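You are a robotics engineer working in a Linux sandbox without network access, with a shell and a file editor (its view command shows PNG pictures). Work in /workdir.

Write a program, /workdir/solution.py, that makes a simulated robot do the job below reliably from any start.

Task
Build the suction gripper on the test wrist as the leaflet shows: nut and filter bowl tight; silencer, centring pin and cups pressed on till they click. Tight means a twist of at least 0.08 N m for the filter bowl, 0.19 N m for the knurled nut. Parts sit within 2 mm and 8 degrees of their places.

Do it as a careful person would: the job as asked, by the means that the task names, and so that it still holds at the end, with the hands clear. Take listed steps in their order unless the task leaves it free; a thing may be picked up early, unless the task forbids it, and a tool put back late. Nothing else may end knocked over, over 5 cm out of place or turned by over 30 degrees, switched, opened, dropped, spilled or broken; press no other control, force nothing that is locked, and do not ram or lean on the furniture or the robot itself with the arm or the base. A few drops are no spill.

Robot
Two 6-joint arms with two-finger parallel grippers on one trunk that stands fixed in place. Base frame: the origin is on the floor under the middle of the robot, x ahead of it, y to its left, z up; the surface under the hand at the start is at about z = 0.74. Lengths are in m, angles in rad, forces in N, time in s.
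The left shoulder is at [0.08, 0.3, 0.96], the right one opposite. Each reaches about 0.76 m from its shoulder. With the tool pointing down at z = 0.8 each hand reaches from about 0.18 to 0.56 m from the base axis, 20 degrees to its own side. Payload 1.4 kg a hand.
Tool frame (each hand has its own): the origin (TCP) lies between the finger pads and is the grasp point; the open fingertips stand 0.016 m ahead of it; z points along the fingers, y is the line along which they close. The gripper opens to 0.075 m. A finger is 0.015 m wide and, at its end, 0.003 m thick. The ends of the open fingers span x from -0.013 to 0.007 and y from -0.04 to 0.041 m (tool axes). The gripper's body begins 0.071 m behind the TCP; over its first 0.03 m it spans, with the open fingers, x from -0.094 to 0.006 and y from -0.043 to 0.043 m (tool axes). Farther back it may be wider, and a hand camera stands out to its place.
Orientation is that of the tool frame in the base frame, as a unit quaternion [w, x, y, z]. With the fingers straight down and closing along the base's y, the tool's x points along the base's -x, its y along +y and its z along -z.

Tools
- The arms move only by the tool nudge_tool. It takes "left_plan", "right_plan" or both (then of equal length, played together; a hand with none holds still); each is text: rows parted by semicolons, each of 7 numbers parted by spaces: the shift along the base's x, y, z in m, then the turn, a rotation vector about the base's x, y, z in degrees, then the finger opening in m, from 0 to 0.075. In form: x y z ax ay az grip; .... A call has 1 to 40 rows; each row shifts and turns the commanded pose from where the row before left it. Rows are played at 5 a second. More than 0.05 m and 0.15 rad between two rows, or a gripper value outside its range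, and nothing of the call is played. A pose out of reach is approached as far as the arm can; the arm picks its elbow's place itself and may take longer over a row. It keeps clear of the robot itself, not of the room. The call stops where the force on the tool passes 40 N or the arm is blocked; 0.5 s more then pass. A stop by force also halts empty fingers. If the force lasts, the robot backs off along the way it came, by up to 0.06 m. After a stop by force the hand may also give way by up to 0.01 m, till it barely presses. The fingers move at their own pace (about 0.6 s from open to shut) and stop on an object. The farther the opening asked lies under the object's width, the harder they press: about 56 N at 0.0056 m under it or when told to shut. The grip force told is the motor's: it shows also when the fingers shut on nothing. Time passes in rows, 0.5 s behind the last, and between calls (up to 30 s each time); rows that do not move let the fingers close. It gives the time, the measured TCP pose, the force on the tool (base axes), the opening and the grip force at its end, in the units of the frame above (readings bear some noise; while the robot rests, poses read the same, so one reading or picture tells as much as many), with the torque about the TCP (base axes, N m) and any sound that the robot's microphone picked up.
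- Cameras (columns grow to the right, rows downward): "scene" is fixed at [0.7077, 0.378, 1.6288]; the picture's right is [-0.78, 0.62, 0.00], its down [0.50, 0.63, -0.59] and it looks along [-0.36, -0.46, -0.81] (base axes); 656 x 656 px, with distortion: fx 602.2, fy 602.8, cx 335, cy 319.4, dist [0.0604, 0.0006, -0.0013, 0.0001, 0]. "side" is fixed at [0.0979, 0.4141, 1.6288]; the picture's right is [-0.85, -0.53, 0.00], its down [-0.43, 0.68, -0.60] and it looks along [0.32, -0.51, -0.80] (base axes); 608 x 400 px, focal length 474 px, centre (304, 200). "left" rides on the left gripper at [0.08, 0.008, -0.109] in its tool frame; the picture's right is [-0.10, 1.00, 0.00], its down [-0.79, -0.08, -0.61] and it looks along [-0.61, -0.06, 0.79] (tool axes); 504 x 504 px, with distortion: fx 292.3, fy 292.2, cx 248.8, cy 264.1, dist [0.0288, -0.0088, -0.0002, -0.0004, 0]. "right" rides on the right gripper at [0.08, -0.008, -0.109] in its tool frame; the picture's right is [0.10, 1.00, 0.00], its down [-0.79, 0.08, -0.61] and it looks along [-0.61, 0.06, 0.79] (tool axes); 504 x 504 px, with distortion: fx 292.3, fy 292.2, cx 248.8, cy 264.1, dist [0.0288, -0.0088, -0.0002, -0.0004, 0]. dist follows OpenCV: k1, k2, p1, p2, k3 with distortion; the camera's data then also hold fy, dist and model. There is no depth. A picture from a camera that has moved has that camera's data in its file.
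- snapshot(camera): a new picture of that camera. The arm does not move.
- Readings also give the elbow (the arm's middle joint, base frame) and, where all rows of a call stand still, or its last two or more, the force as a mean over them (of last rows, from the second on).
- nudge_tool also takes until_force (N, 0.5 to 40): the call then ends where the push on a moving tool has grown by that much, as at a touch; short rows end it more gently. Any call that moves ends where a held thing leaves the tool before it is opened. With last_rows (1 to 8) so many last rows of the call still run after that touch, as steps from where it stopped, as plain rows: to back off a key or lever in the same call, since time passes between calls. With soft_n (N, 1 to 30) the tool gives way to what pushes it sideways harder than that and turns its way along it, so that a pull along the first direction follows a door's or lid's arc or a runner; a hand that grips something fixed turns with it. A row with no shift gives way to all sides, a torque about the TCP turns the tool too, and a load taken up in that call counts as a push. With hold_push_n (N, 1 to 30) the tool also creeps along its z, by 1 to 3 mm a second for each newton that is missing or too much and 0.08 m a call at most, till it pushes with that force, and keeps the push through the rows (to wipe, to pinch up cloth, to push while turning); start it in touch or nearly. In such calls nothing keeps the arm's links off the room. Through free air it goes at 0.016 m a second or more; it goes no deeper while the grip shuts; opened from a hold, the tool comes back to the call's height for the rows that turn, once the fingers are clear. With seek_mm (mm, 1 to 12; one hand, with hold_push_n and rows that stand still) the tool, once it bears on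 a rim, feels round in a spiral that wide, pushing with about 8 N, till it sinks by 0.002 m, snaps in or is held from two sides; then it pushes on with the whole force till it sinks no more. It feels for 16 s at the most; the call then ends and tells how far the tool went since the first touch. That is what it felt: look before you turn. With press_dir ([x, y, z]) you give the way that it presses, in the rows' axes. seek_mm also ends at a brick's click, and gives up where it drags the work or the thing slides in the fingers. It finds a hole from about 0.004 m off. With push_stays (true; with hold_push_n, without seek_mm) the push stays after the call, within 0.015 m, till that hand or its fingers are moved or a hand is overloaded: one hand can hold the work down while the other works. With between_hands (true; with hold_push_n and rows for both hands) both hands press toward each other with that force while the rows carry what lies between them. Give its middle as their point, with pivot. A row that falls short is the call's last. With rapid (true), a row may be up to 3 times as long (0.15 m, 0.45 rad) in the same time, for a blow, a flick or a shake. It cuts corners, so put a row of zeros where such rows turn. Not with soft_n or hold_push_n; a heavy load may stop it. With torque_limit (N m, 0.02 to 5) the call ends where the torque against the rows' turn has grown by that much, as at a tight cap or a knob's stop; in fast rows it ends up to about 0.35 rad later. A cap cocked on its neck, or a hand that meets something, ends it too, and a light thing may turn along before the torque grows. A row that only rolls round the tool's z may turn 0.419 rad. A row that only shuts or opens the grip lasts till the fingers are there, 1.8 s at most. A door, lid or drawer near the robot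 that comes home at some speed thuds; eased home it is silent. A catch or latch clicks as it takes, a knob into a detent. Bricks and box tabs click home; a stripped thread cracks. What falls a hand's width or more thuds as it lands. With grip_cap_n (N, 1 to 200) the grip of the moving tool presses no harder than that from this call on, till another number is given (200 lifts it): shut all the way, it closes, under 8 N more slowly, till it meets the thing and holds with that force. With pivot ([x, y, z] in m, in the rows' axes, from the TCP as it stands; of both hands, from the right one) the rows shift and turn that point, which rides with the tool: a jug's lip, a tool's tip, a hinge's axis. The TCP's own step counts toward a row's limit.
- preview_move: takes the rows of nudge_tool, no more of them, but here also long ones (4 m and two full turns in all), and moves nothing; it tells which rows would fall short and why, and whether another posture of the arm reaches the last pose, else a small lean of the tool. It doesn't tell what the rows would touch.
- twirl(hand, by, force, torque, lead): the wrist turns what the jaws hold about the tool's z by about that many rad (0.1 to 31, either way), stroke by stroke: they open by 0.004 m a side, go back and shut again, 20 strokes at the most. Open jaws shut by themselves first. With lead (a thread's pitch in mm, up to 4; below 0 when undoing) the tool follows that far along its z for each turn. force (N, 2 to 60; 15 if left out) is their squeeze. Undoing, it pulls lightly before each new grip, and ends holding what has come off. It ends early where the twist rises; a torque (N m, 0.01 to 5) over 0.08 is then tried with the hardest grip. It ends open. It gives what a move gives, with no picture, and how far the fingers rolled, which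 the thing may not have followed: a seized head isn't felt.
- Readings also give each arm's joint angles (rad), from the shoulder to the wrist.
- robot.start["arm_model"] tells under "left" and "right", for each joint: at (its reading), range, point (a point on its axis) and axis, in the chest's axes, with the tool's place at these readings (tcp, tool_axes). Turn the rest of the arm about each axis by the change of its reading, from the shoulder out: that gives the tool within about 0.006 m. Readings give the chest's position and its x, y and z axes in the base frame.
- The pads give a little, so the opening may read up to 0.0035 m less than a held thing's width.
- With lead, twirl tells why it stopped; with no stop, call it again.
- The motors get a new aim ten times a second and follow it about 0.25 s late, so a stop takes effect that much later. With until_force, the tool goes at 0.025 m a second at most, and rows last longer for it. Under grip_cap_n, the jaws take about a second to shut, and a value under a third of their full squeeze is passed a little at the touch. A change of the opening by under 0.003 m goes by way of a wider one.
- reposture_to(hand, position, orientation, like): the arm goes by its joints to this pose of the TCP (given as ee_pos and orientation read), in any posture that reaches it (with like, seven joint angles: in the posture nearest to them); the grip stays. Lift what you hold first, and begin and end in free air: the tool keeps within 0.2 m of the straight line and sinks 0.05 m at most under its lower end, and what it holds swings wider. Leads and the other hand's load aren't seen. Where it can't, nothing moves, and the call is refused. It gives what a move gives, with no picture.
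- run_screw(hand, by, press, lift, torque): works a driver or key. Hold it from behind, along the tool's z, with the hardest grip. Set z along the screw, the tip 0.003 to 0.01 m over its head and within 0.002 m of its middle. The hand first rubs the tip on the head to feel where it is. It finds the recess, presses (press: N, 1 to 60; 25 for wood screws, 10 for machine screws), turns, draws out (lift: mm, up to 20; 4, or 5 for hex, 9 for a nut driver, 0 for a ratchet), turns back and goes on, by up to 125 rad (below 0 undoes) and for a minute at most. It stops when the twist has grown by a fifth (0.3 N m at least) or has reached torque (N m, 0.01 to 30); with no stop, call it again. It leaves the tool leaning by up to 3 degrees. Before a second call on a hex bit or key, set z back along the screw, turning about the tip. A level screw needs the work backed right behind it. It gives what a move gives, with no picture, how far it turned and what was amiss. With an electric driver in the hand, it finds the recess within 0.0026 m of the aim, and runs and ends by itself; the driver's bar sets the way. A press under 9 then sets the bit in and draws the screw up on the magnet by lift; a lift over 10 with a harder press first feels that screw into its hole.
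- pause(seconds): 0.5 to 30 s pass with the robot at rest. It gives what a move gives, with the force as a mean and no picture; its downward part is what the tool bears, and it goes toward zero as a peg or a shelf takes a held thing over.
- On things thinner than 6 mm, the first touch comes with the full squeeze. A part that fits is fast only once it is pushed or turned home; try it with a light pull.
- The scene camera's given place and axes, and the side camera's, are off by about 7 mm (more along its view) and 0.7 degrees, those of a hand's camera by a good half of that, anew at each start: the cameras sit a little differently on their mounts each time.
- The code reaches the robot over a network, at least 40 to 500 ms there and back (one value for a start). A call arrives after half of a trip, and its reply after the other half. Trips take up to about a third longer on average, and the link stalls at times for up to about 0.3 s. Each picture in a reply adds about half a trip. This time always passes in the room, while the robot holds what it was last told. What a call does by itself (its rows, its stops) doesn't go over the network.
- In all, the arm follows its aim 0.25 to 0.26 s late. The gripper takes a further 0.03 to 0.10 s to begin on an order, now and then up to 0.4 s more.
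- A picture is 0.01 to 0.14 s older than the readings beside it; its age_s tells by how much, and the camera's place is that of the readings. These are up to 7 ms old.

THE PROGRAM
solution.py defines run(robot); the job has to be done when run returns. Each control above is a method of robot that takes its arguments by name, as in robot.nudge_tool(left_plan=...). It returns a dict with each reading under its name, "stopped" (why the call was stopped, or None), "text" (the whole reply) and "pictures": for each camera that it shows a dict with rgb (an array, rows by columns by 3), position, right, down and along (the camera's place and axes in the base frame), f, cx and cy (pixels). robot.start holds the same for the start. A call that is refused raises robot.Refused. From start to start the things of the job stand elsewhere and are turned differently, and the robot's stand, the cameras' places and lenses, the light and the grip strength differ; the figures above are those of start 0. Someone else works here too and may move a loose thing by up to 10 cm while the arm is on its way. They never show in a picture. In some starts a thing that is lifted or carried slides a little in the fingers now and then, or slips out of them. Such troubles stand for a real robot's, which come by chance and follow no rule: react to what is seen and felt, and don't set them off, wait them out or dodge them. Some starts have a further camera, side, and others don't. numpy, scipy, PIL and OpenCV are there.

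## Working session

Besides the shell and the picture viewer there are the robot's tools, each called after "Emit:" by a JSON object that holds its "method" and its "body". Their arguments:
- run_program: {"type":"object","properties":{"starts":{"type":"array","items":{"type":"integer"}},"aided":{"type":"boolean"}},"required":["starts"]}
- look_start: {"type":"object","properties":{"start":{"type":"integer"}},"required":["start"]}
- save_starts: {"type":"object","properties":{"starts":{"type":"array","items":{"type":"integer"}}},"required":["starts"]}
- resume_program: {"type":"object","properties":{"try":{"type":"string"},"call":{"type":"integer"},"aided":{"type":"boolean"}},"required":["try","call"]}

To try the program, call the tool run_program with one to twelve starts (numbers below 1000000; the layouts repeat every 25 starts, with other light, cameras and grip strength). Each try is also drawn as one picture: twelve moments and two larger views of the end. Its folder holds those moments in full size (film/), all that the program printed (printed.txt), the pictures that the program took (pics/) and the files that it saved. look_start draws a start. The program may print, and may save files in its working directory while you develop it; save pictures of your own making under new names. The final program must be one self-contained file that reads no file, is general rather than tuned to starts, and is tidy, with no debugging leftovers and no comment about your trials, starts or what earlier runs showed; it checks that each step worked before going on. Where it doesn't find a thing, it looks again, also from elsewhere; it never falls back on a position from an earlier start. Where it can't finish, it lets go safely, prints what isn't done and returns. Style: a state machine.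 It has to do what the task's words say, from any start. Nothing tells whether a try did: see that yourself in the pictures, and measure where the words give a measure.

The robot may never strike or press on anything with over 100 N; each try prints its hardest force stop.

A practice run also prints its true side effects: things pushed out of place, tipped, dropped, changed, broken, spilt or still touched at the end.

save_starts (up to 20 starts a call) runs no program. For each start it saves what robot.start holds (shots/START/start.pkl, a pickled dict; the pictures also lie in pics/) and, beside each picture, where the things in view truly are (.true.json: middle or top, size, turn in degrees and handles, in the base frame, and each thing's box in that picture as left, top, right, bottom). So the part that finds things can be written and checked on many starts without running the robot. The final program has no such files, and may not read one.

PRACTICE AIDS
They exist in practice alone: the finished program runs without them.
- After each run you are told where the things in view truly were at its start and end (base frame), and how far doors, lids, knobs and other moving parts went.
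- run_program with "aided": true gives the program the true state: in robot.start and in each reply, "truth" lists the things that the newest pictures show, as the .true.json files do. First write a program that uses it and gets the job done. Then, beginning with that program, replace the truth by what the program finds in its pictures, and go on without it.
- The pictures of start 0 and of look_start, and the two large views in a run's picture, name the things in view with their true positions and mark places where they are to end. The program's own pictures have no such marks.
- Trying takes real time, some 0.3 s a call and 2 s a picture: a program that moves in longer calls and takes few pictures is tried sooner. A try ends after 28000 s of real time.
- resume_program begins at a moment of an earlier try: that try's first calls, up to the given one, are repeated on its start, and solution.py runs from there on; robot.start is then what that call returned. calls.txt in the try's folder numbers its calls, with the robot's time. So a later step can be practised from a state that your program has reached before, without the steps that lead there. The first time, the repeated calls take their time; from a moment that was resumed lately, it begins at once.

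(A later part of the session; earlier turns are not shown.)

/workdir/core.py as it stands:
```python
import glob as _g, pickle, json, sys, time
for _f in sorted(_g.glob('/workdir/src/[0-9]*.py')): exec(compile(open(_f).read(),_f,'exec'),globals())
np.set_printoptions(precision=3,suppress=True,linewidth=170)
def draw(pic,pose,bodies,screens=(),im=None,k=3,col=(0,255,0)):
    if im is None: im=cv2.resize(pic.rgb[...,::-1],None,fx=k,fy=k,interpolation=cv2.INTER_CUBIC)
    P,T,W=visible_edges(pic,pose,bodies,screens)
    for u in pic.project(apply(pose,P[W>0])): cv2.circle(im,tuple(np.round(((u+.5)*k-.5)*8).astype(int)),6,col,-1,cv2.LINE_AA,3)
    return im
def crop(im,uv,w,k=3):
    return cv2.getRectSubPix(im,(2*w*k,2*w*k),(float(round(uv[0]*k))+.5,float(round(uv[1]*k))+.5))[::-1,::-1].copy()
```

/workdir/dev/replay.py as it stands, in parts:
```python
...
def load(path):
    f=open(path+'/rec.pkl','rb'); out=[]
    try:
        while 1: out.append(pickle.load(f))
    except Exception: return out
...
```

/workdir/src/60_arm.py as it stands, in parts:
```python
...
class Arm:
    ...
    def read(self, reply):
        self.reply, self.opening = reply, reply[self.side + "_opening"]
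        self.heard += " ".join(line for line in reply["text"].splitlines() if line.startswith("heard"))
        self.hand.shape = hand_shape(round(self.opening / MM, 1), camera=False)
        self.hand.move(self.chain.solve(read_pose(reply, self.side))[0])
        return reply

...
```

```bash
cd /workdir && grep -E "\*|=====|#" runs/021_start46/log.txt | grep -v "# new" | cut -c1-170 | sed -n '121,200p'; grep -E "look body|look cart|look sile|look coup" runs/021_start46/log.txt | cut -c1-190 | awk 'NR%2==0' | sed -n '18,60p'
```

```text
425 888.0 ===== TROUBLE stopped in row 11 (right hand): the force on the tool passed its limit at 42 N (the readings are from after the stop); the commanded pose is now t
428 891.5 # slid sile [-0.2 -0.6 -2.8  1.3  1.2 -0.3] True
428 891.5 ===== carry sile aside cost 1.0 right psi 19
438 910.8 ===== choose g  
438 910.8 ===== survey ['knurled nut']
    try: r=f(self,*a,**k); return r
    try: r=f(self,*a,**k); return r
    scores[max(-v, 0):, max(-u, 0):][:patch.shape[0], :patch.shape[1]] += np.float32(weight) * patch
137 287.5   look coup:+0.48/214/0 wris:+0.55/702/0 6/6 true [0.491, -0.204, 0.894] [0.884, 0.905] yaw -90.0 tilt 2 err [ 2.   2.  -1.5]
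142 298.3   look coup:+0.50/214/0 wris:+0.55/695/0 6/6 true [0.494, -0.203, 0.9] [0.891, 0.91] yaw -90.0 tilt 0 err [ 2.   1.6 -1.6]
149 312.2   look coup:+0.47/189/0 wris:+0.52/638/0 6/6 true [0.493, -0.203, 0.819] [0.809, 0.828] yaw -89.0 tilt 0 err [ 2.4  1.9 -2.5]
153 318.7   look coup:+0.47/185/0 wris:+0.50/612/0 6/6 true [0.493, -0.203, 0.808] [0.798, 0.817] yaw -90.0 tilt 0 err [ 2.5  2.2 -2.8]
159 328.4   look coup:+0.62/170/5 wris:+0.49/673/0 6/6 true [0.493, -0.203, 0.805] [0.795, 0.814] yaw -90.0 tilt 0 err [ 1.6  1.6 -2.5]
163 338.0   look body:+0.55/452/1  2/3 bowl:-0.34/100/1 true [0.292, -0.194, 0.762] [0.74, 0.784] yaw -175.0 tilt 0 err [ 1.4  1.3 -1.3]
170 349.4   look body:+0.49/392/1 wris:+0.55/59/0 5/6 bowl:-0.35/130/0 true [0.291, -0.195, 0.794] [0.772, 0.816] yaw -175.0 tilt 0 err [ 1.6  0.8 -1.5]
174 360.3   look body:+0.48/393/0 wris:+0.59/211/1 7/7 true [0.498, -0.203, 0.915] [0.892, 0.937] yaw -90.0 tilt 1 err [ 1.   1.8 -2.1]
182 377.2   look body:+0.46/392/0 wris:+0.56/295/0 6/6 true [0.493, -0.203, 0.89] [0.866, 0.913] yaw -89.0 tilt 2 err [ 1.4  1.5 -2.1]
186 386.0   look body:+0.50/282/0 wris:+0.55/424/0 6/6 true [0.493, -0.203, 0.829] [0.807, 0.852] yaw -90.0 tilt 1 err [ 1.3  1.6 -2.1]
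192 396.1   look body:+0.53/345/0 wris:+0.54/484/1 6/7 plat:-0.33/100/0 true [0.493, -0.203, 0.829] [0.807, 0.851] yaw -90.0 tilt 0 err [ 1.4  1.3 -2.4]
222 457.0   look cart:+0.74/101/1 wris:+0.56/338/2 7/7 true [0.468, -0.31, 0.755] [0.74, 0.77] yaw -53.0 tilt 0 err [ 1.6  1.2 -1.3]
229 468.6   look cart:+0.80/57/2 wris:+0.51/386/0 6/6 true [0.47, -0.31, 0.785] [0.77, 0.8] yaw -53.0 tilt 1 err [ 2.1  3.2 -2. ]
233 478.5   look cart:+0.59/60/0 wris:+0.52/537/2 8/9 plat:-0.35/92/0 true [0.492, -0.258, 0.852] [0.837, 0.867] yaw -107.0 tilt 2 err [ 2.3  0.7 -2.5]
244 496.1   look cart:+0.41/66/0 wris:+0.53/529/1 10/10 true [0.492, -0.259, 0.83] [0.815, 0.845] yaw -109.0 tilt 0 err [ 1.5  1.2 -2.3]
358 760.0   look sile:+0.66/116/0  5/5 true [0.463, -0.47, 0.754] [0.74, 0.768] yaw -6.0 tilt 0 err [ 0.5  1.3 -1.1]
364 768.4   look sile:+0.65/68/3  4/4 true [0.464, -0.47, 0.784] [0.77, 0.798] yaw -6.0 tilt 0 err [ 2.5  0.2 -2.6]
368 776.6   look sile:+0.62/68/0 wris:+0.50/501/2 9/9 true [0.488, -0.259, 0.865] [0.851, 0.88] yaw 31.0 tilt 0 err [ 4.5  2.6 -3.4]
376 791.1   look sile:+0.59/69/0 wris:+0.52/513/0 8/8 true [0.488, -0.259, 0.859] [0.844, 0.873] yaw 31.0 tilt 2 err [ 4.3  1.7 -4.1]
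381 802.1   look sile:+0.61/70/0 wris:+0.51/515/1 8/8 true [0.489, -0.26, 0.858] [0.843, 0.872] yaw 31.0 tilt 2 err [ 4.   2.6 -3.8]
388 818.8   look sile:+0.62/68/0 wris:+0.48/504/0 6/8 body:-0.19/255/0 nut:-0.30/81/0 true [0.488, -0.259, 0.861] [0.847, 0.875] yaw 31.0 tilt 1 err [ 4.2  1.9 -3.5]
392 826.2   look sile:+0.63/71/0 wris:+0.53/541/1 7/8 body:-0.16/229/0 true [0.478, -0.257, 0.862] [0.847, 0.876] yaw 15.0 tilt 1 err [ 4.1  1.2 -4.2]
400 840.2   look sile:+0.64/69/0 wris:+0.52/542/0 7/8 body:-0.17/234/3 true [0.484, -0.258, 0.85] [0.836, 0.865] yaw 16.0 tilt 1 err [ 4.   0.8 -3. ]
404 846.0   look sile:+0.67/69/0 wris:+0.52/545/0 7/8 body:-0.16/231/1 true [0.484, -0.259, 0.849] [0.835, 0.863] yaw 16.0 tilt 2 err [ 3.8  1.6 -3.3]
409 856.6   look sile:+0.63/68/0 wris:+0.54/548/0 7/8 body:-0.16/230/0 true [0.484, -0.259, 0.848] [0.833, 0.862] yaw 16.0 tilt 2 err [ 3.8  1.3 -3.5]
413 862.8   look sile:+0.66/70/0 wris:+0.52/551/0 7/8 body:-0.17/230/0 true [0.485, -0.259, 0.847] [0.833, 0.862] yaw 16.0 tilt 2 err [ 3.4  1.1 -2.7]
417 869.2   look sile:+0.66/71/0 wris:+0.52/556/1 6/7 body:-0.18/228/1 true [0.486, -0.259, 0.847] [0.832, 0.862] yaw 15.0 tilt 2 err [ 3.9  1.  -3.2]
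421 875.9   look sile:+0.62/67/0 wris:+0.48/598/12 5/6 body:-0.17/229/1 true [0.487, -0.259, 0.847] [0.832, 0.861] yaw 13.0 tilt 2 err [ 4.4  0.9 -3.3]
428 891.5   look sile:+0.50/67/3 wris:+0.42/428/4 6/7 body:-0.14/263/1 true [0.477, -0.264, 0.911] [0.894, 0.928] yaw 12.0 tilt 21 err [ 4.7  2.1 -3.4]
432 901.2   look sile:+0.51/66/0  5/5 true [0.406, -0.43, 0.761] [0.746, 0.777] yaw -10.0 tilt 9 err [ 4.  -0.9 -3. ]
438 910.8   look sile:+0.76/116/2  5/5 true [0.395, -0.432, 0.754] [0.74, 0.768] yaw -11.0 tilt 0 err [ 3.   0.7 -1.2]
```

View /workdir/runs/021_start46/film.png

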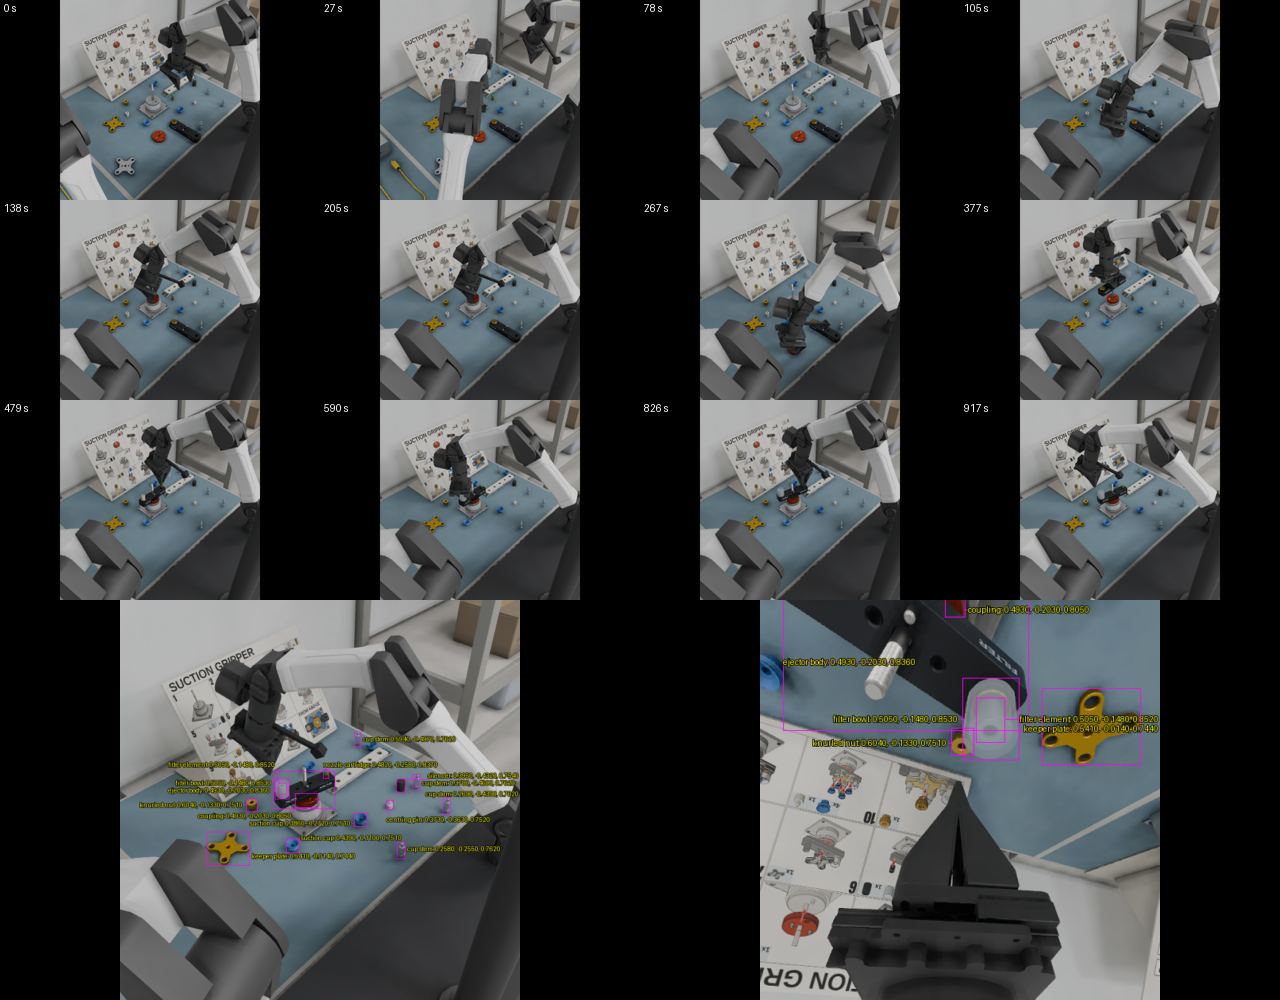

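```bash
cd /workdir && cat src/50_world.py src/30_picture.py
```

```text
# ---------------------------------------------------------------- the world model

FIT_FLOOR = spread(0.12, 0.15)
SIZE_ERROR = 0.001


class World:
    """One Kalman filter over the errors of both arms, of their cameras and of every known thing's pose."""

    def __init__(self):
        self.covariance = np.zeros((0, 0))
        self.nodes = []
        self.table = Body(self, None, None, frame(UP * TABLE), spread((0, 0, 2), 0))

    def join(self, node, covariance):
        node.states = slice(len(self.covariance), len(self.covariance) + len(covariance))
        self.covariance = block_diag(self.covariance, covariance)
        self.nodes.append(node)

    def things(self):
        return [node for node in self.nodes if getattr(node, "kind", None) and node.known]

    def relation(self, body, viewer):
        """The body's pose as seen from the viewer, and how the filter's states move it."""
        pose = body.pose
        return inverse(viewer.pose) @ pose, adjoint(inverse(pose)) @ (body.rates() - viewer.rates())

    def expect(self, body, viewer):
        """The body's pose in a camera, and the covariance with which a fit will scatter round it."""
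        pose, rates = self.relation(body, viewer)
        middle = body.shape.middle
        ray = middle - inverse(pose)[:3, 3]
        depth = np.r_[ray * np.linalg.norm(ray) * SIZE_ERROR / body.shape.size, 0, 0, 0]
        return pose, rates @ self.covariance @ rates.T + FIT_FLOOR + np.outer(depth, depth)

    def learn(self, body, viewer, fit, trusted=True):
        """Takes in a fit that began from what expect gave. If it isn't trusted, it corrects that body alone."""
        pose, rates = self.relation(body, viewer)
        before = self.expect(body, viewer)[1]
        gain = self.covariance @ rates.T @ np.linalg.inv(before)
        spared = (1 - self.own(body).sum(0)) * (not trusted)
        self.correct(gain @ step_between(pose, fit.pose) * (1 - spared),
                     gain @ (before - fit.covariance) @ gain.T * (1 - np.outer(spared, spared)))

    def measure(self, rates, miss, noise):
        """Takes in that some mix of the states is off by miss."""
        gain = self.covariance @ rates.T @ np.linalg.inv(rates @ self.covariance @ rates.T + noise)
        self.correct(gain @ miss, gain @ rates @ self.covariance)

    def correct(self, step, certainty):
        self.covariance = self.covariance - (certainty + certainty.T) / 2
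        for node in self.nodes:
            node.correct(step[node.states])

    def transform(self, node, rates, noise):
        """Makes the node's errors a mix of the present states, plus fresh noise."""
        self.covariance[node.states] = rates @ self.covariance
        self.covariance[:, node.states] = self.covariance @ rates.T
        self.covariance[node.states, node.states] += noise

    def own(self, node):
        return np.eye(node.states.stop - node.states.start, len(self.covariance), node.states.start)


class Body:
    """A frame that rides on a parent: the table, a hand or the test wrist."""

    def __init__(self, world, kind, parent, local, covariance):
        self.world, self.kind, self.parent, self.local = world, kind, parent, local
        self.known, self.sure, self.seat = True, False, None
        self.hits, self.visits, self.merit = 0, 0, 0.0
        world.join(self, covariance)

    @property
    def pose(self):
        return self.parent.pose @ self.local if self.parent else self.local

    @property
    def shape(self):
        standing = self.kind is RACK or self.parent is self.world.table and self.local[2, 2] > 0.99
        return self.kind.standing if standing else self.kind.shape

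    def rates(self):
        rates = self.parent.rates() if self.parent else np.zeros((6, len(self.world.covariance)))
        rates[:, self.states] += adjoint(self.pose)
        return rates

    def correct(self, step):
        self.local = nudged(self.local, step)

    def hand_over(self, parent, noise):
        """From now on the body rides on another parent."""
        self.local, rates = self.world.relation(self, parent)
        self.parent = parent
        self.world.transform(self, rates, noise)

    def put(self, parent, local, covariance):
        """Forgets what was known of the body's pose."""
        self.parent, self.local, self.known = parent, local, True
        self.world.transform(self, 0 * self.world.own(self), covariance)

    def doubt(self, noise):
        self.world.covariance[self.states, self.states] += noise


class Hand:
    """The true tool frame. The arm's stand is a little off, and each joint lies off its reading by an offset, a slack
    that changes as it moves, play that trails its last motion or follows the hand's weight, and sag."""

    SLACK = np.array([0.08, 0.08, 0.08, 0.07, 0.07, 0.08]) * DEG
    USUAL = np.array([[0, 0.35, 0.1, 0, 0, 0.5], [0] * 6, [-0.11, -0.02, -0.01, -0.07, -0.08, -0.09],
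                      [0, 0, 0, 0.03, 0.16, 0], [0, 0.33, 0, 0.34, 0.6, 0]]) * DEG
    DOUBT = np.array([[0.8, 0.4, 0.6, 2.6, 2.1, 2.8], SLACK / DEG, [0.04, 0.03, 0.03, 0.04, 0.04, 0.05],
                      [0, 0, 0, 0.05, 0.05, 0], [0, 0.2, 0.15, 0.2, 0.25, 0]]) * DEG
    PLAY = 0.004

    def __init__(self, world, chain, joints):
        self.world, self.chain, self.joints = world, chain, TOOL_DOWN
        self.errors, self.play, self.shape = self.USUAL.copy(), np.zeros(6), None
        self.stand = Body(world, None, None, frame(chain.root, rotation((0, -0.85 * DEG, 0))),
                          spread((10, 2.5, 3), (0.2, 0.35, 0.01)))
        world.join(self, np.diag(self.DOUBT.ravel() ** 2))
        self.correct(np.zeros(self.errors.size))
        tool = frame(self.pose[:3, 3])
        world.measure((adjoint(inverse(tool)) @ self.rates())[:3], chain.pose(TOOL_DOWN)[:3, 3] - tool[:3, 3],
                      np.eye(3) * (4 * MM) ** 2)
        self.move(joints)

    def causes(self, joints, play):
        pose, points, directions = self.chain.forward(joints)
        levers = -np.cross(directions, apply(pose, (-0.04, 0, -0.1)) - points)[:, 2]
        return np.array([np.ones(6), np.ones(6), play, np.tanh(levers / 0.01), levers / (1, 0.4, 0.3, 0.1, 0.1, 1)])

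    def play_after(self, joints):
        return np.clip(self.play + 2 * (joints - self.joints) / self.PLAY, -1, 1)

    def bend(self, joints):
        """How far the joints will lie off their readings once they have gone straight to these."""
        return (self.causes(joints, self.play_after(joints)) * self.errors).sum(0)

    def poses_at(self, joints):
        """About where the tool is for each of many readings."""
        return self.askew @ self.chain.pose(joints + self.bent)

    def solve(self, poses):
        """About what readings belong to each of many tool poses, and the room that they leave."""
        return self.chain.solve(inverse(self.askew) @ poses, self.bent)

    def joints_for(self, pose):
        exact = self.chain.solve(inverse(self.askew) @ pose)[0]
        return exact - self.bend(exact - self.bend(exact - self.bent))

    def move(self, joints):
        keep = np.ones(self.errors.shape)
        keep[1] = np.exp(-np.abs(joints - self.joints).sum() - 10 * np.minimum(np.abs(joints - self.joints), 0.01))
        noise = np.zeros(self.errors.shape)
        noise[1] = (1 - keep[1] ** 2) * self.SLACK ** 2
        self.world.transform(self, keep.reshape(-1, 1) * self.world.own(self), np.diag(noise.ravel()))
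        self.play, self.joints, self.errors = self.play_after(joints), joints, self.errors * keep
        self.correct(np.zeros(self.errors.size))

    def strain(self, amount):
        """Forgets the slack: a load has bent the arm, or has let it go."""
        keep, noise = np.ones(self.errors.shape), np.zeros(self.errors.shape)
        keep[1], noise[1] = 0, (amount * self.SLACK) ** 2
        self.world.transform(self, keep.reshape(-1, 1) * self.world.own(self), np.diag(noise.ravel()))
        self.correct((self.errors * (keep - 1)).ravel())

    def rates(self):
        twists = adjoint(self.askew) @ self.chain.rates(self.joints + self.bent, np.zeros(3))
        rates = self.stand.rates()
        rates[:, self.states] = np.hstack([twists * cause for cause in self.causes(self.joints, self.play)])
        return rates

    def correct(self, step):
        self.errors = self.errors + step.reshape(self.errors.shape)
        self.askew, self.bent = self.stand.pose @ frame(-self.chain.root), self.bend(self.joints)
        self.pose = self.poses_at(self.joints)
# ---------------------------------------------------------------- pictures and model fitting

def disc(radius):
    return cv2.getStructuringElement(cv2.MORPH_ELLIPSE, (2 * radius + 1,) * 2)


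class Picture:
    """One camera picture. Points are given in the camera's frame: right, down, along."""

    def __init__(self, data):
        self.rgb = np.asarray(data["rgb"])
        self.pose = frame(data["position"], Rotation.from_matrix(
            np.array([data["right"], data["down"], data["along"]], float).T).as_matrix())
        self.focal = np.float32([data["f"], data.get("fy", data["f"])])
        self.centre = np.float32([data["cx"], data["cy"]]) - PIXEL_ORIGIN
        self.dist = np.float32(data.get("dist", np.zeros(5)))
        self.extent = np.array(self.rgb.shape[1::-1])
        light = np.log(self.rgb.astype(np.float32) + 25)
        self.tones = cv2.GaussianBlur(cv2.transform(light, 2 * np.eye(3) - 1 / 3), (0, 0), 0.6)

    def edges(self):
        """How much each pixel looks like an edge, times the cosine and sine of twice its normal's angle."""
        gx, gy = (cv2.Sobel(self.tones, cv2.CV_32F, *order, scale=1 / 8) for order in ((1, 0), (0, 1)))
        xx, xy, yy = (cv2.transform(product, np.ones((1, 3))) for product in (gx * gx, gx * gy, gy * gy))
        return np.dstack([xx - yy, 2 * xy]) / (xx + yy + FAINT_EDGE ** 2)[..., None]

    def edge_maps(self):
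        """For each of eight directions, how much each pixel looks like an edge with that normal."""
        return [cv2.GaussianBlur(np.maximum(cv2.transform(self.edges, np.array([[np.cos(a), np.sin(a)]])), -0.3), (0, 0), 0.8)
                for a in np.arange(8) * np.pi / 4]

    def project(self, points):
        depth = np.maximum(points[..., 2], 1e-3)
        x, y = points[..., 0] / depth, points[..., 1] / depth
        k1, k2, p1, p2, k3 = self.dist
        r2 = np.minimum(x * x + y * y, 3)
        gain = 1 + r2 * (k1 + r2 * (k2 + r2 * k3)) + 2 * p1 * y + 2 * p2 * x
        return np.stack([(x * gain + p2 * r2) * self.focal[0] + self.centre[0],
                         (y * gain + p1 * r2) * self.focal[1] + self.centre[1]], -1)

    def rays(self, pixels):
        matrix = np.array([[self.focal[0], 0, self.centre[0]], [0, self.focal[1], self.centre[1]], [0, 0, 1]])
        flat = cv2.undistortPoints(np.array(pixels, float).reshape(-1, 1, 2), matrix, self.dist).reshape(-1, 2)
        return unit(np.c_[flat, np.ones(len(flat))])

    def shows(self, points, border=3):
        pixels = self.project(points)
        return (points[..., 2] > 0.02) & (pixels > border).all(-1) & (pixels < self.extent - 1 - border).all(-1)

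    def silhouette(self, bodies, grow=0):
        """The pixels that bodies (shape, pose in the camera) cover."""
        mask = np.zeros(self.rgb.shape[:2], np.uint8)
        for shape, pose in bodies:
            for points in (apply(pose, piece) for piece in shape.pieces):
                if points[:, 2].min() > 0.005:
                    cv2.fillConvexPoly(mask, cv2.convexHull(np.int32(self.project(points) * 8)), 1, shift=3)
        return cv2.dilate(mask, disc(grow)) > 0

    def sample(self, pixels, image=None):
        pixels = pixels.astype(np.float32)
        return cv2.remap(self.tones if image is None else image, pixels[..., 0], pixels[..., 1],
                         cv2.INTER_CUBIC, borderMode=cv2.BORDER_REPLICATE)

    def contrast(self, pixels, normals, offsets):
        """How fast the colour changes across each edge point, at evenly spaced offsets along its normal."""
        pitch = offsets[1] - offsets[0]
        offsets = np.r_[offsets[0] - pitch, offsets, offsets[-1] + pitch]
        line = pixels[:, None] + offsets[None, :, None] * normals[:, None]
        along = normals[:, None, ::-1] * (1, -1)
        tones = sum(self.sample(line + k * along) for k in (-1, 0, 1)) / 3
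        return np.linalg.norm(tones[:, 2:] - tones[:, :-2], axis=2) / (2 * pitch)


def may_hide(shape, place, other, pose):
    """Whether the balls round two bodies in a camera's frame overlap in its picture."""
    middles = np.array([apply(place, shape.middle), apply(pose, other.middle)])
    sizes = np.arcsin(np.minimum((np.array([shape.size, other.size]) + 0.01) / np.linalg.norm(middles, axis=1), 1))
    return sizes.max() > 1.5 or np.dot(*unit(middles)) > np.cos(sizes.sum())


def visible_edges(picture, pose, bodies, screens=()):
    """Edge points of bodies (shape, pose in the model) that show with the model at pose in the camera.

    screens are further bodies (shape, pose in the camera) that may stand in the way.
    """
    eye = inverse(pose)[:3, 3]
    rows = []
    for shape, place in bodies:
        points, tangents, weights = shape.outline_from(apply(inverse(place), eye))
        rows.append(np.c_[apply(place, points), tangents @ place[:3, :3].T, weights])
    rows = np.vstack(rows)
    keep = (rows[:, 6] > 0) & picture.shows(apply(pose, rows[:, :3]))
    covers = [(shape, place, -0.15 * MM) for shape, place in bodies]
    covers += [(shape, inverse(pose) @ place, 0.8 * MM) for shape, place in screens]
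    for shape, place, margin in covers:
        back = inverse(place)
        keep[keep] = ~shape.hides(apply(back, eye), apply(back, rows[keep, :3]), margin)
    return rows[:, :3], rows[:, 3:6], rows[:, 6] * keep


def edge_pixels(picture, pose, points, tangents):
    pixels = picture.project(apply(pose, points))
    along = unit(picture.project(apply(pose, points + 0.1 * MM * tangents)) - pixels)
    return pixels, along[:, ::-1] * (1, -1)


def nearest_edges(picture, pixels, normals, width):
    """Offset of the likeliest colour edge near each pixel, and how far it can be trusted (0 to 1)."""
    offsets = np.arange(-np.ceil(2.5 * width + 1), np.ceil(2.5 * width + 1) + 0.1, 0.5)
    contrast = picture.contrast(pixels, normals, offsets)
    inner = contrast[:, 1:-1]
    peak = (inner >= contrast[:, :-2]) & (inner > contrast[:, 2:])
    strength = inner ** 2 / (inner ** 2 + FAINT_EDGE ** 2)
    score = peak * strength * inner ** 0.3 * np.exp(-0.5 * (offsets[1:-1] / (1.3 * width)) ** 2)
    best, row = score.argmax(1), np.arange(len(pixels))
    before, here, after = (contrast[row, best + k] for k in range(3))
    fraction = np.clip((before - after) / np.minimum(2 * (before - 2 * here + after), -1e-9), -0.5, 0.5)
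    return offsets[best + 1] + 0.5 * fraction, (peak * strength)[row, best]


def shift_scores(picture, pixels, normals, weights, reach):
    """How well the edge points fit the picture for each whole shift of up to reach pixels."""
    scores = np.zeros((2 * reach + 1, 2 * reach + 1), np.float32)
    bins = np.round(np.arctan2(normals[:, 1], normals[:, 0]) * 8 / np.pi).astype(int) % 8
    for (u, v), k, weight in zip(np.round(pixels).astype(int) - reach, bins, weights):
        patch = picture.edge_maps[k][max(v, 0):v + 2 * reach + 1, max(u, 0):u + 2 * reach + 1]
        scores[max(-v, 0):, max(-u, 0):][:patch.shape[0], :patch.shape[1]] += np.float32(weight) * patch
    return scores / max(weights.sum(), 1e-9)


def pixel_rates(picture, pose, points):
    """How the pixels of the model's points move with a small step of the model: (n, 2, 6)."""
    seen = apply(pose, points)
    pixels = picture.project(seen)
    rates = np.stack([picture.project(seen + 1e-5 * axis) - pixels for axis in pose[:3, :3].T], -1) / 1e-5
    return np.concatenate([rates, np.cross(points[:, None], rates)], -1)


class Fit:
    """A model's pose in a camera, refined on the picture's edges from a guess of known covariance.

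    support is the share of its edges that the picture bears out, weakest that share in the worst direction.
    """

    def __init__(self, picture, bodies, guess, covariance, screens=(), start=None, widths=(2.5, 1.5, 1.0, 0.7)):
        prior = np.linalg.inv(covariance)
        self.pose = guess if start is None else start
        self.info, self.covariance = np.zeros((6, 6)), covariance
        self.support, self.weakest, self.count = 0.0, 0.0, 0.0
        screens = [(shape, place) for shape, place in screens if may_hide(shape, place, bodies[0][0], self.pose)]
        for width in widths:
            points, tangents, weights = visible_edges(picture, self.pose, bodies, screens)
            points, tangents, weights = (a[weights > 0] for a in (points, tangents, weights))
            if len(points) < 8:
                break
            pixels, normals = edge_pixels(picture, self.pose, points, tangents)
            offsets, trust = nearest_edges(picture, pixels, normals, width)
            rates = np.einsum("ni,nij->nj", normals, pixel_rates(picture, self.pose, points))
            pull = step_between(self.pose, guess)
            step = np.zeros(6)
            for _ in range(5):
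                agree = 1 / (1 + ((offsets - rates @ step) / (0.7 * width)) ** 2) ** 1.5
                weight = weights * trust * agree / max(EDGE_NOISE, width) ** 2
                self.info = rates.T @ (weight[:, None] * rates)
                step = np.linalg.solve(self.info + prior, rates.T @ (weight * offsets) + prior @ pull)
            self.pose = nudged(self.pose, step)
            self.covariance = np.linalg.inv(self.info + prior)
            self.count = weights.sum()
            self.support = (weights * trust * agree).sum() / self.count
            met, asked = (normals.T * weights * trust * agree) @ normals, (normals.T * weights) @ normals + np.eye(2)
            self.weakest = np.linalg.eigvals(np.linalg.solve(asked, met)).real.min()
        miss = step_between(self.pose, guess)
        self.surprise = miss @ prior @ miss


def likely_starts(picture, bodies, guess, covariance, screens=(), most=2):
    """Poses near the guess at which the model's edges best meet the picture's: a grid over the steps that change the
    model's look, and for each of them all the shifts of the whole."""
    points, tangents, weights = visible_edges(picture, guess, bodies, screens)
    keep = np.flatnonzero(weights > 0)
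    if len(keep) < 8:
        return [guess]
    keep = keep[::len(keep) // 200 + 1]
    pixels, normals = edge_pixels(picture, guess, points[keep], tangents[keep])
    rates, weights = pixel_rates(picture, guess, points[keep]), weights[keep]
    rate = np.average(rates, axis=0, weights=weights)
    blur = rate @ covariance @ rate.T + 0.5 * np.eye(2)
    gain = covariance @ rate.T @ np.linalg.inv(blur)
    rest = np.linalg.cholesky(covariance - gain @ rate @ covariance)
    _, warps, ways = np.linalg.svd(np.einsum("ni,nij->nj", normals, rates) @ rest / np.sqrt(len(keep)), False)
    grids = [np.linspace(-2.4, 2.4, 2 * count + 1) * (count > 0) for count in np.minimum(warps[:3] * 1.2, 3).astype(int)]
    reach = int(np.clip(3.5 * np.sqrt(blur.diagonal().max()), 4, 70))
    shifts = np.stack(np.meshgrid(*[np.arange(-reach, reach + 1)] * 2), -1)
    far = np.einsum("...i,ij,...j", shifts, np.linalg.inv(blur), shifts).astype(np.float32)
    steps, scores = [], []
    for amounts in sorted(itertools.product(*grids), key=np.linalg.norm)[:45]:
        steps.append(rest @ ways[:3].T @ amounts)
        scores.append(shift_scores(picture, pixels + rates @ steps[-1], normals, weights, reach)
                      - 0.005 * (far + float(np.dot(amounts, amounts))))
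    best, scores = np.argmax(scores, axis=0), np.max(scores, axis=0)
    peaks = np.flatnonzero(scores == cv2.dilate(scores, np.ones((5, 5))))
    peaks = peaks[np.argsort(-scores.flat[peaks])[:most]]
    return [nudged(guess, steps[best.flat[k]] + gain @ shifts.reshape(-1, 2)[k]) for k in peaks]


def find(picture, bodies, guess, covariance, screens=(), most=2):
    """The best fit near the guess. If the nearest edges give a poor one, farther ones are tried."""
    starts, fits = likely_starts(picture, bodies, guess, covariance, screens, most), []
    for widths in ((2, 1.3, 1, 0.8), (4, 3, 2, 1.3, 1, 0.8)):
        fits += [Fit(picture, bodies, guess, covariance, screens, start, widths) for start in starts]
        best = max(fits, key=lambda fit: fit.support - 0.002 * fit.surprise)
        if best.support > 0.5:
            break
    return best
```

```bash
cd /workdir && awk '$1>=356 && $1<=368' runs/021_start46/log.txt | cut -c1-200; cat dev/ov.py dev/replay.py; ls dev
```

```text
356 757.4   look sile:+0.72/116/0  5/5 true [0.463, -0.47, 0.754] [0.74, 0.768] yaw -6.0 tilt 0 err [ 0.6  1.3 -1.1]
357 760.0     follow take 5 r lag [10, 23, 7, -9, 18, 7] F [0.9, 0.3, 2.8] T [-0.01, 0.1, -0.07] op 32.9/0  
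358 760.0   look sile:+0.66/116/0  5/5 true [0.463, -0.47, 0.754] [0.74, 0.768] yaw -6.0 tilt 0 err [ 0.5  1.3 -1.1]
359 762.8     follow take 6 r lag [9, 21, 8, -11, 20, 7] F [0.5, -0.1, 3.0] T [0.01, 0.1, -0.05] op 32.9/0  
360 762.8   look sile:+0.62/116/0  4/5 stem:-0.29/46/0 true [0.463, -0.47, 0.754] [0.74, 0.768] yaw -6.0 tilt 0 err [ 0.5  1.3 -1.1]
361 765.0     relax grip 3 r lag [3, -4, -3, 1, 8, -1] F [0.5, 0.0, 0.2] T [0.02, 0.01, 0.02] op 32.9/0  
362 766.2     set_grip relax 1 r lag [3, -4, -3, 1, 8, -2] F [1.1, -0.4, -0.2] T [-0.01, 0.08, -0.06] op 19.0/51  
363 768.4     follow lift 7 r lag [-2, -26, -23, 18, -2, -10] F [-0.5, -1.3, -2.7] T [0.01, -0.08, 0.05] op 19.0/51  
364 768.4   look sile:+0.65/68/3  4/4 true [0.464, -0.47, 0.784] [0.77, 0.798] yaw -6.0 tilt 0 err [ 2.5  0.2 -2.6]
364 768.4 # slid sile [-2.2 -0.   2.2  0.2 -0.1 -0. ] True
364 768.4 ===== carry sile home cost 0.6 right psi 14
365 773.1     follow travel_to 14 r lag [0, 18, 5, -11, 16, 7] F [1.2, -0.6, 2.1] T [-0.03, 0.07, -0.02] op 19.0/50  
366 773.1   look sile:+0.61/68/0 wris:+0.50/504/3 9/9 true [0.488, -0.258, 0.877] [0.863, 0.891] yaw 31.0 tilt 0 err [ 3.4  1.5 -3.7]
366 773.1 * sile run True [  0.4   1.2 120.6   0.2   0.2   0.2] [1.2, -0.6, 2.1] 
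367 776.6     follow enter 6 r lag [10, 24, 6, -5, -7, -11] F [0.7, 0.6, 1.8] T [0.05, 0.09, 0.04] op 19.0/50  
368 776.6   look sile:+0.62/68/0 wris:+0.50/501/2 9/9 true [0.488, -0.259, 0.865] [0.851, 0.88] yaw 31.0 tilt 0 err [ 4.5  2.6 -3.4]
368 776.6 * sile enter True [  1.2   1.1 108.9  -0.3   1.3   0.1] [0.7, 0.6, 1.8] 
"""ov.py RUN n1,n2.. [half-width] [zoom] [raw]: pictures of looks with the models drawn, cropped round the part"""
exec(open('/workdir/core.py').read()); exec(open('/workdir/dev/replay.py').read()); sys.path.insert(0,'/workdir'); from util import *
K={k.name:k for k in PARTS+FIXTURES}
def views(run):
    f=open(run+'/views.pkl','rb'); out={}
    try:
        while 1: v=pickle.load(f); out[v[0]]=v
    except Exception: return out
if __name__=='__main__':
    a=sys.argv[1:]+[None]*4; ims=[]; w=int(a[2] or 75); k=float(a[3] or 2)
    for spec in a[0].split('+'):
      run,ns=spec.split(':'); run='runs/'+run.replace('s','_start'); C=load(run); V=views(run)
      for n in map(int,ns.split(',')):
        n=min(V,key=lambda m:abs(m-n)); _,side,op,cam,hand,things=V[n]; pic=Picture(C[n][2]['pictures'][side]); v=inverse(cam)
        B=[(K[nm].shape,v@p,me) for nm,p,me in things]+[(hand_shape(round(op/MM,1),False),v@hand,False)]
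        im=cv2.resize(pic.rgb[...,::-1],None,fx=k,fy=k,interpolation=cv2.INTER_CUBIC)
        if a[1]!='raw':
          for sh,p,me in B:
            if pic.shows(apply(p,sh.corners)).any(): draw(pic,p,[(sh,np.eye(4))],[(s2,p2) for s2,p2,_ in B if s2 is not sh or p2 is not p],im,k,(0,0,255) if me else (0,255,0))
        c=[apply(p,sh.middle) for sh,p,me in B if me]; uv=pic.project(c[0]) if c and w<250 else np.array([252,252.])
        im=cv2.getRectSubPix(im,(int(2*w*k),)*2,(float(round(uv[0]*k)),float(round(uv[1]*k))))[::-1,::-1].copy(); cv2.putText(im,str(n),(2,12),0,.45,(0,255,255)); ims.append(im)
    montage(ims,max(1,min(len(ims),int(1600/(2*w*k)))),'v/a.png')
import pickle,sys,os
def load(path):
    f=open(path+'/rec.pkl','rb'); out=[]
    try:
        while 1: out.append(pickle.load(f))
    except Exception: return out
class End(BaseException): pass
class Replay:
    replay=True
    class Refused(Exception): pass
    def __init__(s,path,upto=10**9):
        s.calls=load(path); s.start=s.calls[0][2]; s.n=0; s.time=0; s.truth=s.start.get('truth'); s.upto=upto
    def __getattr__(s,name):
        def call(**k):
            if s.n+1>=min(len(s.calls),s.upto+1): raise End('end')
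            if s.calls[s.n+1][0]!=name: raise End(f'diverged at {s.n+1}')
            s.n+=1; r=s.calls[s.n][2]; s.time=r.get('time',s.time); s.truth=r.get('truth',s.truth); return r
        return call
aid.py
bench.py
c1.py
cams.py
colours.py
dbench.py
dview.py
e1.py
e2.py
e3.py
e4.py
e5.py
e6.py
ed.py
errstruct.py
fg.py
lags.py
last.py
mock.py
ov.py
plan_all.py
rec.py
replay.py
rp.py
s1.py
s2.py
s3.py
sbench.py
sdata.py
seval.py
shapefit.py
show.sh
sshow.py
t1.py
t2.py
t3.py
t4.py
t5.py
t6.py
top.py
trace.py
wy.py
```

```bash
cd /workdir && export OMP_NUM_THREADS=1 OPENBLAS_NUM_THREADS=1 && python dev/ov.py 021s46:360,364,368,376 ov 45 4 && cp v/a.png v/b.png && python dev/ov.py 021s46:360,364,368,376 raw 45 4 && python -c "
import cv2,numpy as np
cv2.imwrite('v/a.png',np.vstack([cv2.imread('v/b.png'),cv2.imread('v/a.png')]))"
```

```text
(no output)
```

View /workdir/v/a.png

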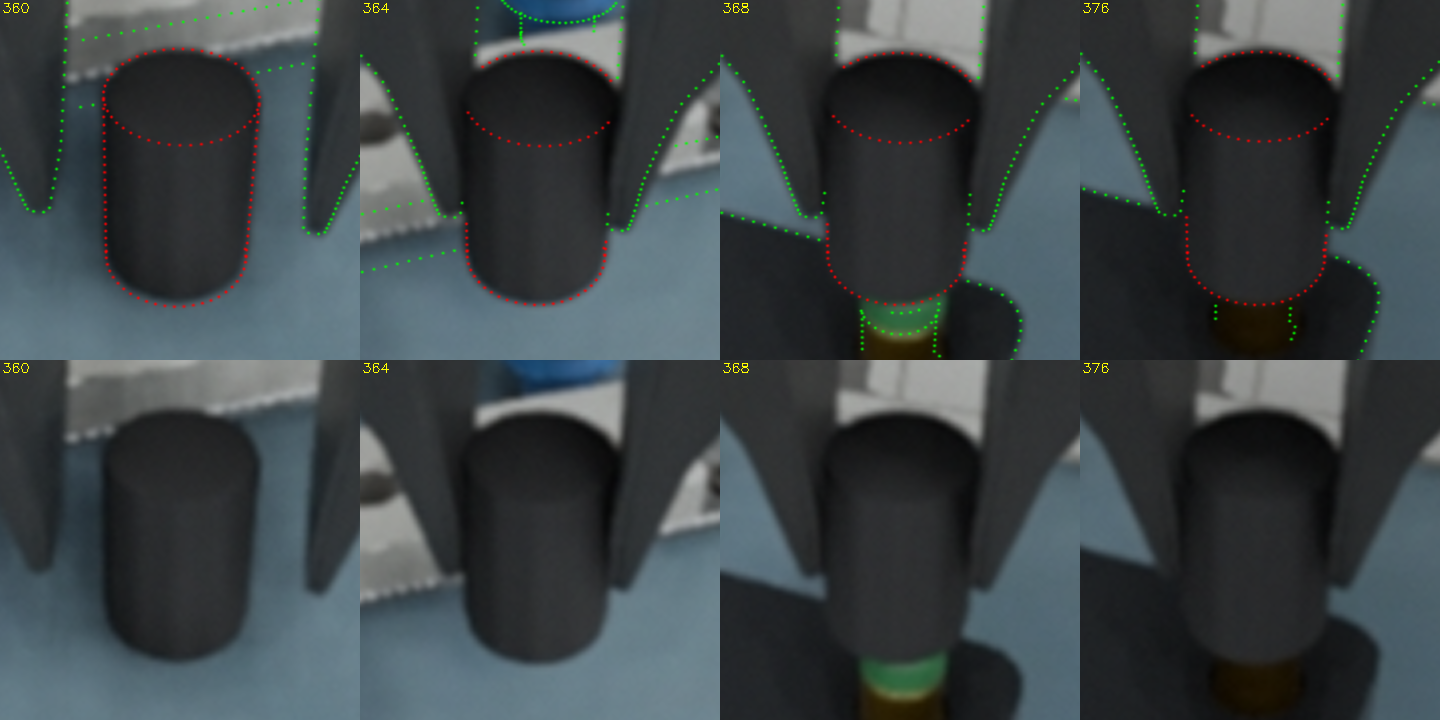

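```bash
cd /workdir && awk '$1>=374 && $1<=390' runs/021_start46/log.txt | grep -v "\*" | cut -c1-170; export OMP_NUM_THREADS=1 OPENBLAS_NUM_THREADS=1 && python dev/ov.py 021s46:374,381,384,388,390 raw 80 2; python - <<'E'
exec(open('dev/replay.py').read())
C=load('runs/021_start46')
for n in (374,378,381,384,385,386,387,388,389,390):
    T=C[n][2].get('truth')
    if T: print(n,C[n][0],[(t['name'][:5],t['centre'],t['yaw'],t['tilt']) for t in T if t['name'] in('ejector body','silencer','nozzle cartridge')])
E
```

```text
374 787.2   look sile:+0.65/69/0 wris:+0.49/512/0 8/8 true [0.488, -0.259, 0.859] [0.845, 0.873] yaw 30.0 tilt 1 err [ 3.8  1.8 -3.9]
375 791.1     follow settle 6 r lag [12, -3, 21, -23, 20, 6] F [4.7, 1.0, 4.2] T [-0.08, 0.05, -0.05] op 19.0/51  
376 791.1   look sile:+0.59/69/0 wris:+0.52/513/0 8/8 true [0.488, -0.259, 0.859] [0.844, 0.873] yaw 31.0 tilt 2 err [ 4.3  1.7 -4.1]
377 794.3     follow push 5 r lag [11, 41, 13, 31, 18, -11] F [-0.7, 0.7, 5.6] T [-0.06, -0.09, 0.01] op 19.0/50  
378 794.3   look sile:+0.57/70/0 wris:+0.51/518/1 8/8 true [0.488, -0.259, 0.858] [0.844, 0.873] yaw 31.0 tilt 2 err [ 4.5  1.7 -3.2]
379 800.3     wiggle settle 19 r lag [5, 36, 3, 15, 6, 0] F [-3.9, -0.2, 3.9] T [-0.05, -0.04, -0.03] op 19.0/50  
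380 802.1     follow push 5 r lag [12, 55, 27, 13, 16, 11] F [0.6, 0.1, 8.8] T [-0.01, 0.02, -0.03] op 19.0/50  
381 802.1   look sile:+0.61/70/0 wris:+0.51/515/1 8/8 true [0.489, -0.26, 0.858] [0.843, 0.872] yaw 31.0 tilt 2 err [ 4.   2.6 -3.8]
382 807.7     wiggle settle 19 r lag [7, 47, 20, 20, 5, 0] F [-4.4, 0.3, 7.4] T [0.0, -0.04, 0.01] op 19.0/50  
383 809.5     follow push 5 r lag [8, 29, 42, 26, 11, -11] F [2.2, 1.5, 8.1] T [-0.03, -0.09, 0.02] op 19.0/51  
384 809.5   look sile:+0.57/70/0 wris:+0.50/516/1 8/8 true [0.49, -0.26, 0.857] [0.843, 0.872] yaw 31.0 tilt 3 err [ 3.7  2.2 -3.3]
385 815.3     wiggle settle 19 r lag [8, 66, 32, 34, 2, -2] F [-1.2, -0.9, 9.3] T [0.06, -0.09, 0.02] op 19.0/51  
385 815.3 ===== TROUBLE the silencer doesn't go home
386 816.6     relax recover 3 r lag [8, -31, -12, 23, 4, -1] F [3.8, 1.4, -3.5] T [-0.2, 0.06, 0.05] op 19.0/50  ['heard: snap']
387 818.8     follow lift 7 r lag [7, -49, -34, 36, 4, -1] F [0.0, 0.5, -8.3] T [-0.23, -0.14, -0.02] op 19.0/51  
388 818.8   look sile:+0.62/68/0 wris:+0.48/504/0 6/8 body:-0.19/255/0 nut:-0.30/81/0 true [0.488, -0.259, 0.861] [0.847, 0.875] yaw 31.0 tilt 1 err [ 4.2  1.9 -3.5]
388 818.8 ===== carry sile home cost 0.6 right psi 17
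389 822.4     follow travel_to 5 r lag [3, -51, 4, -11, -19, -22] F [6.2, 2.0, -3.6] T [-0.12, 0.04, 0.1] op 19.0/50  
390 822.4 # forget nut [0.605, -0.131, 0.739] True
390 822.4   look sile:+0.66/69/0 wris:+0.51/526/2 7/9 body:-0.12/239/0 nut:-0.09/103/0 true [0.475, -0.256, 0.874] [0.859, 0.888] yaw 16.0 tilt 2 err [ 4.4  1.1 -3.9]
374 snapshot [('eject', [0.493, -0.203, 0.829], -92.0, 0), ('nozzl', [0.491, -0.259, 0.83], -102.0, 2), ('silen', [0.488, -0.259, 0.859], 30.0, 1)]
378 snapshot [('eject', [0.493, -0.203, 0.829], -92.0, 0), ('nozzl', [0.491, -0.259, 0.83], -102.0, 4), ('silen', [0.488, -0.259, 0.858], 31.0, 2)]
381 snapshot [('eject', [0.493, -0.203, 0.829], -92.0, 1), ('nozzl', [0.492, -0.259, 0.83], -102.0, 4), ('silen', [0.489, -0.26, 0.858], 31.0, 2)]
384 snapshot [('eject', [0.493, -0.203, 0.83], -91.0, 2), ('nozzl', [0.492, -0.259, 0.829], -102.0, 4), ('silen', [0.49, -0.26, 0.857], 31.0, 3)]
385 nudge_tool [('eject', [0.493, -0.203, 0.83], -91.0, 2), ('nozzl', [0.492, -0.259, 0.829], -102.0, 4), ('silen', [0.491, -0.26, 0.857], 31.0, 3)]
386 nudge_tool [('eject', [0.493, -0.203, 0.829], -93.0, 0), ('nozzl', [0.49, -0.259, 0.83], -104.0, 1), ('silen', [0.49, -0.259, 0.843], 31.0, 1)]
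387 nudge_tool [('eject', [0.493, -0.203, 0.847], -95.0, 1), ('nozzl', [0.489, -0.259, 0.848], -105.0, 1), ('silen', [0.489, -0.259, 0.861], 31.0, 1)]
388 snapshot [('eject', [0.493, -0.203, 0.847], -95.0, 1), ('nozzl', [0.488, -0.259, 0.848], -106.0, 1), ('silen', [0.488, -0.259, 0.861], 31.0, 1)]
389 nudge_tool [('eject', [0.493, -0.203, 0.859], -109.0, 2), ('nozzl', [0.475, -0.256, 0.861], -120.0, 2), ('silen', [0.475, -0.256, 0.874], 16.0, 2)]
390 snapshot [('eject', [0.493, -0.203, 0.859], -109.0, 2), ('nozzl', [0.475, -0.256, 0.861], -120.0, 2), ('silen', [0.475, -0.256, 0.874], 16.0, 2)]
```

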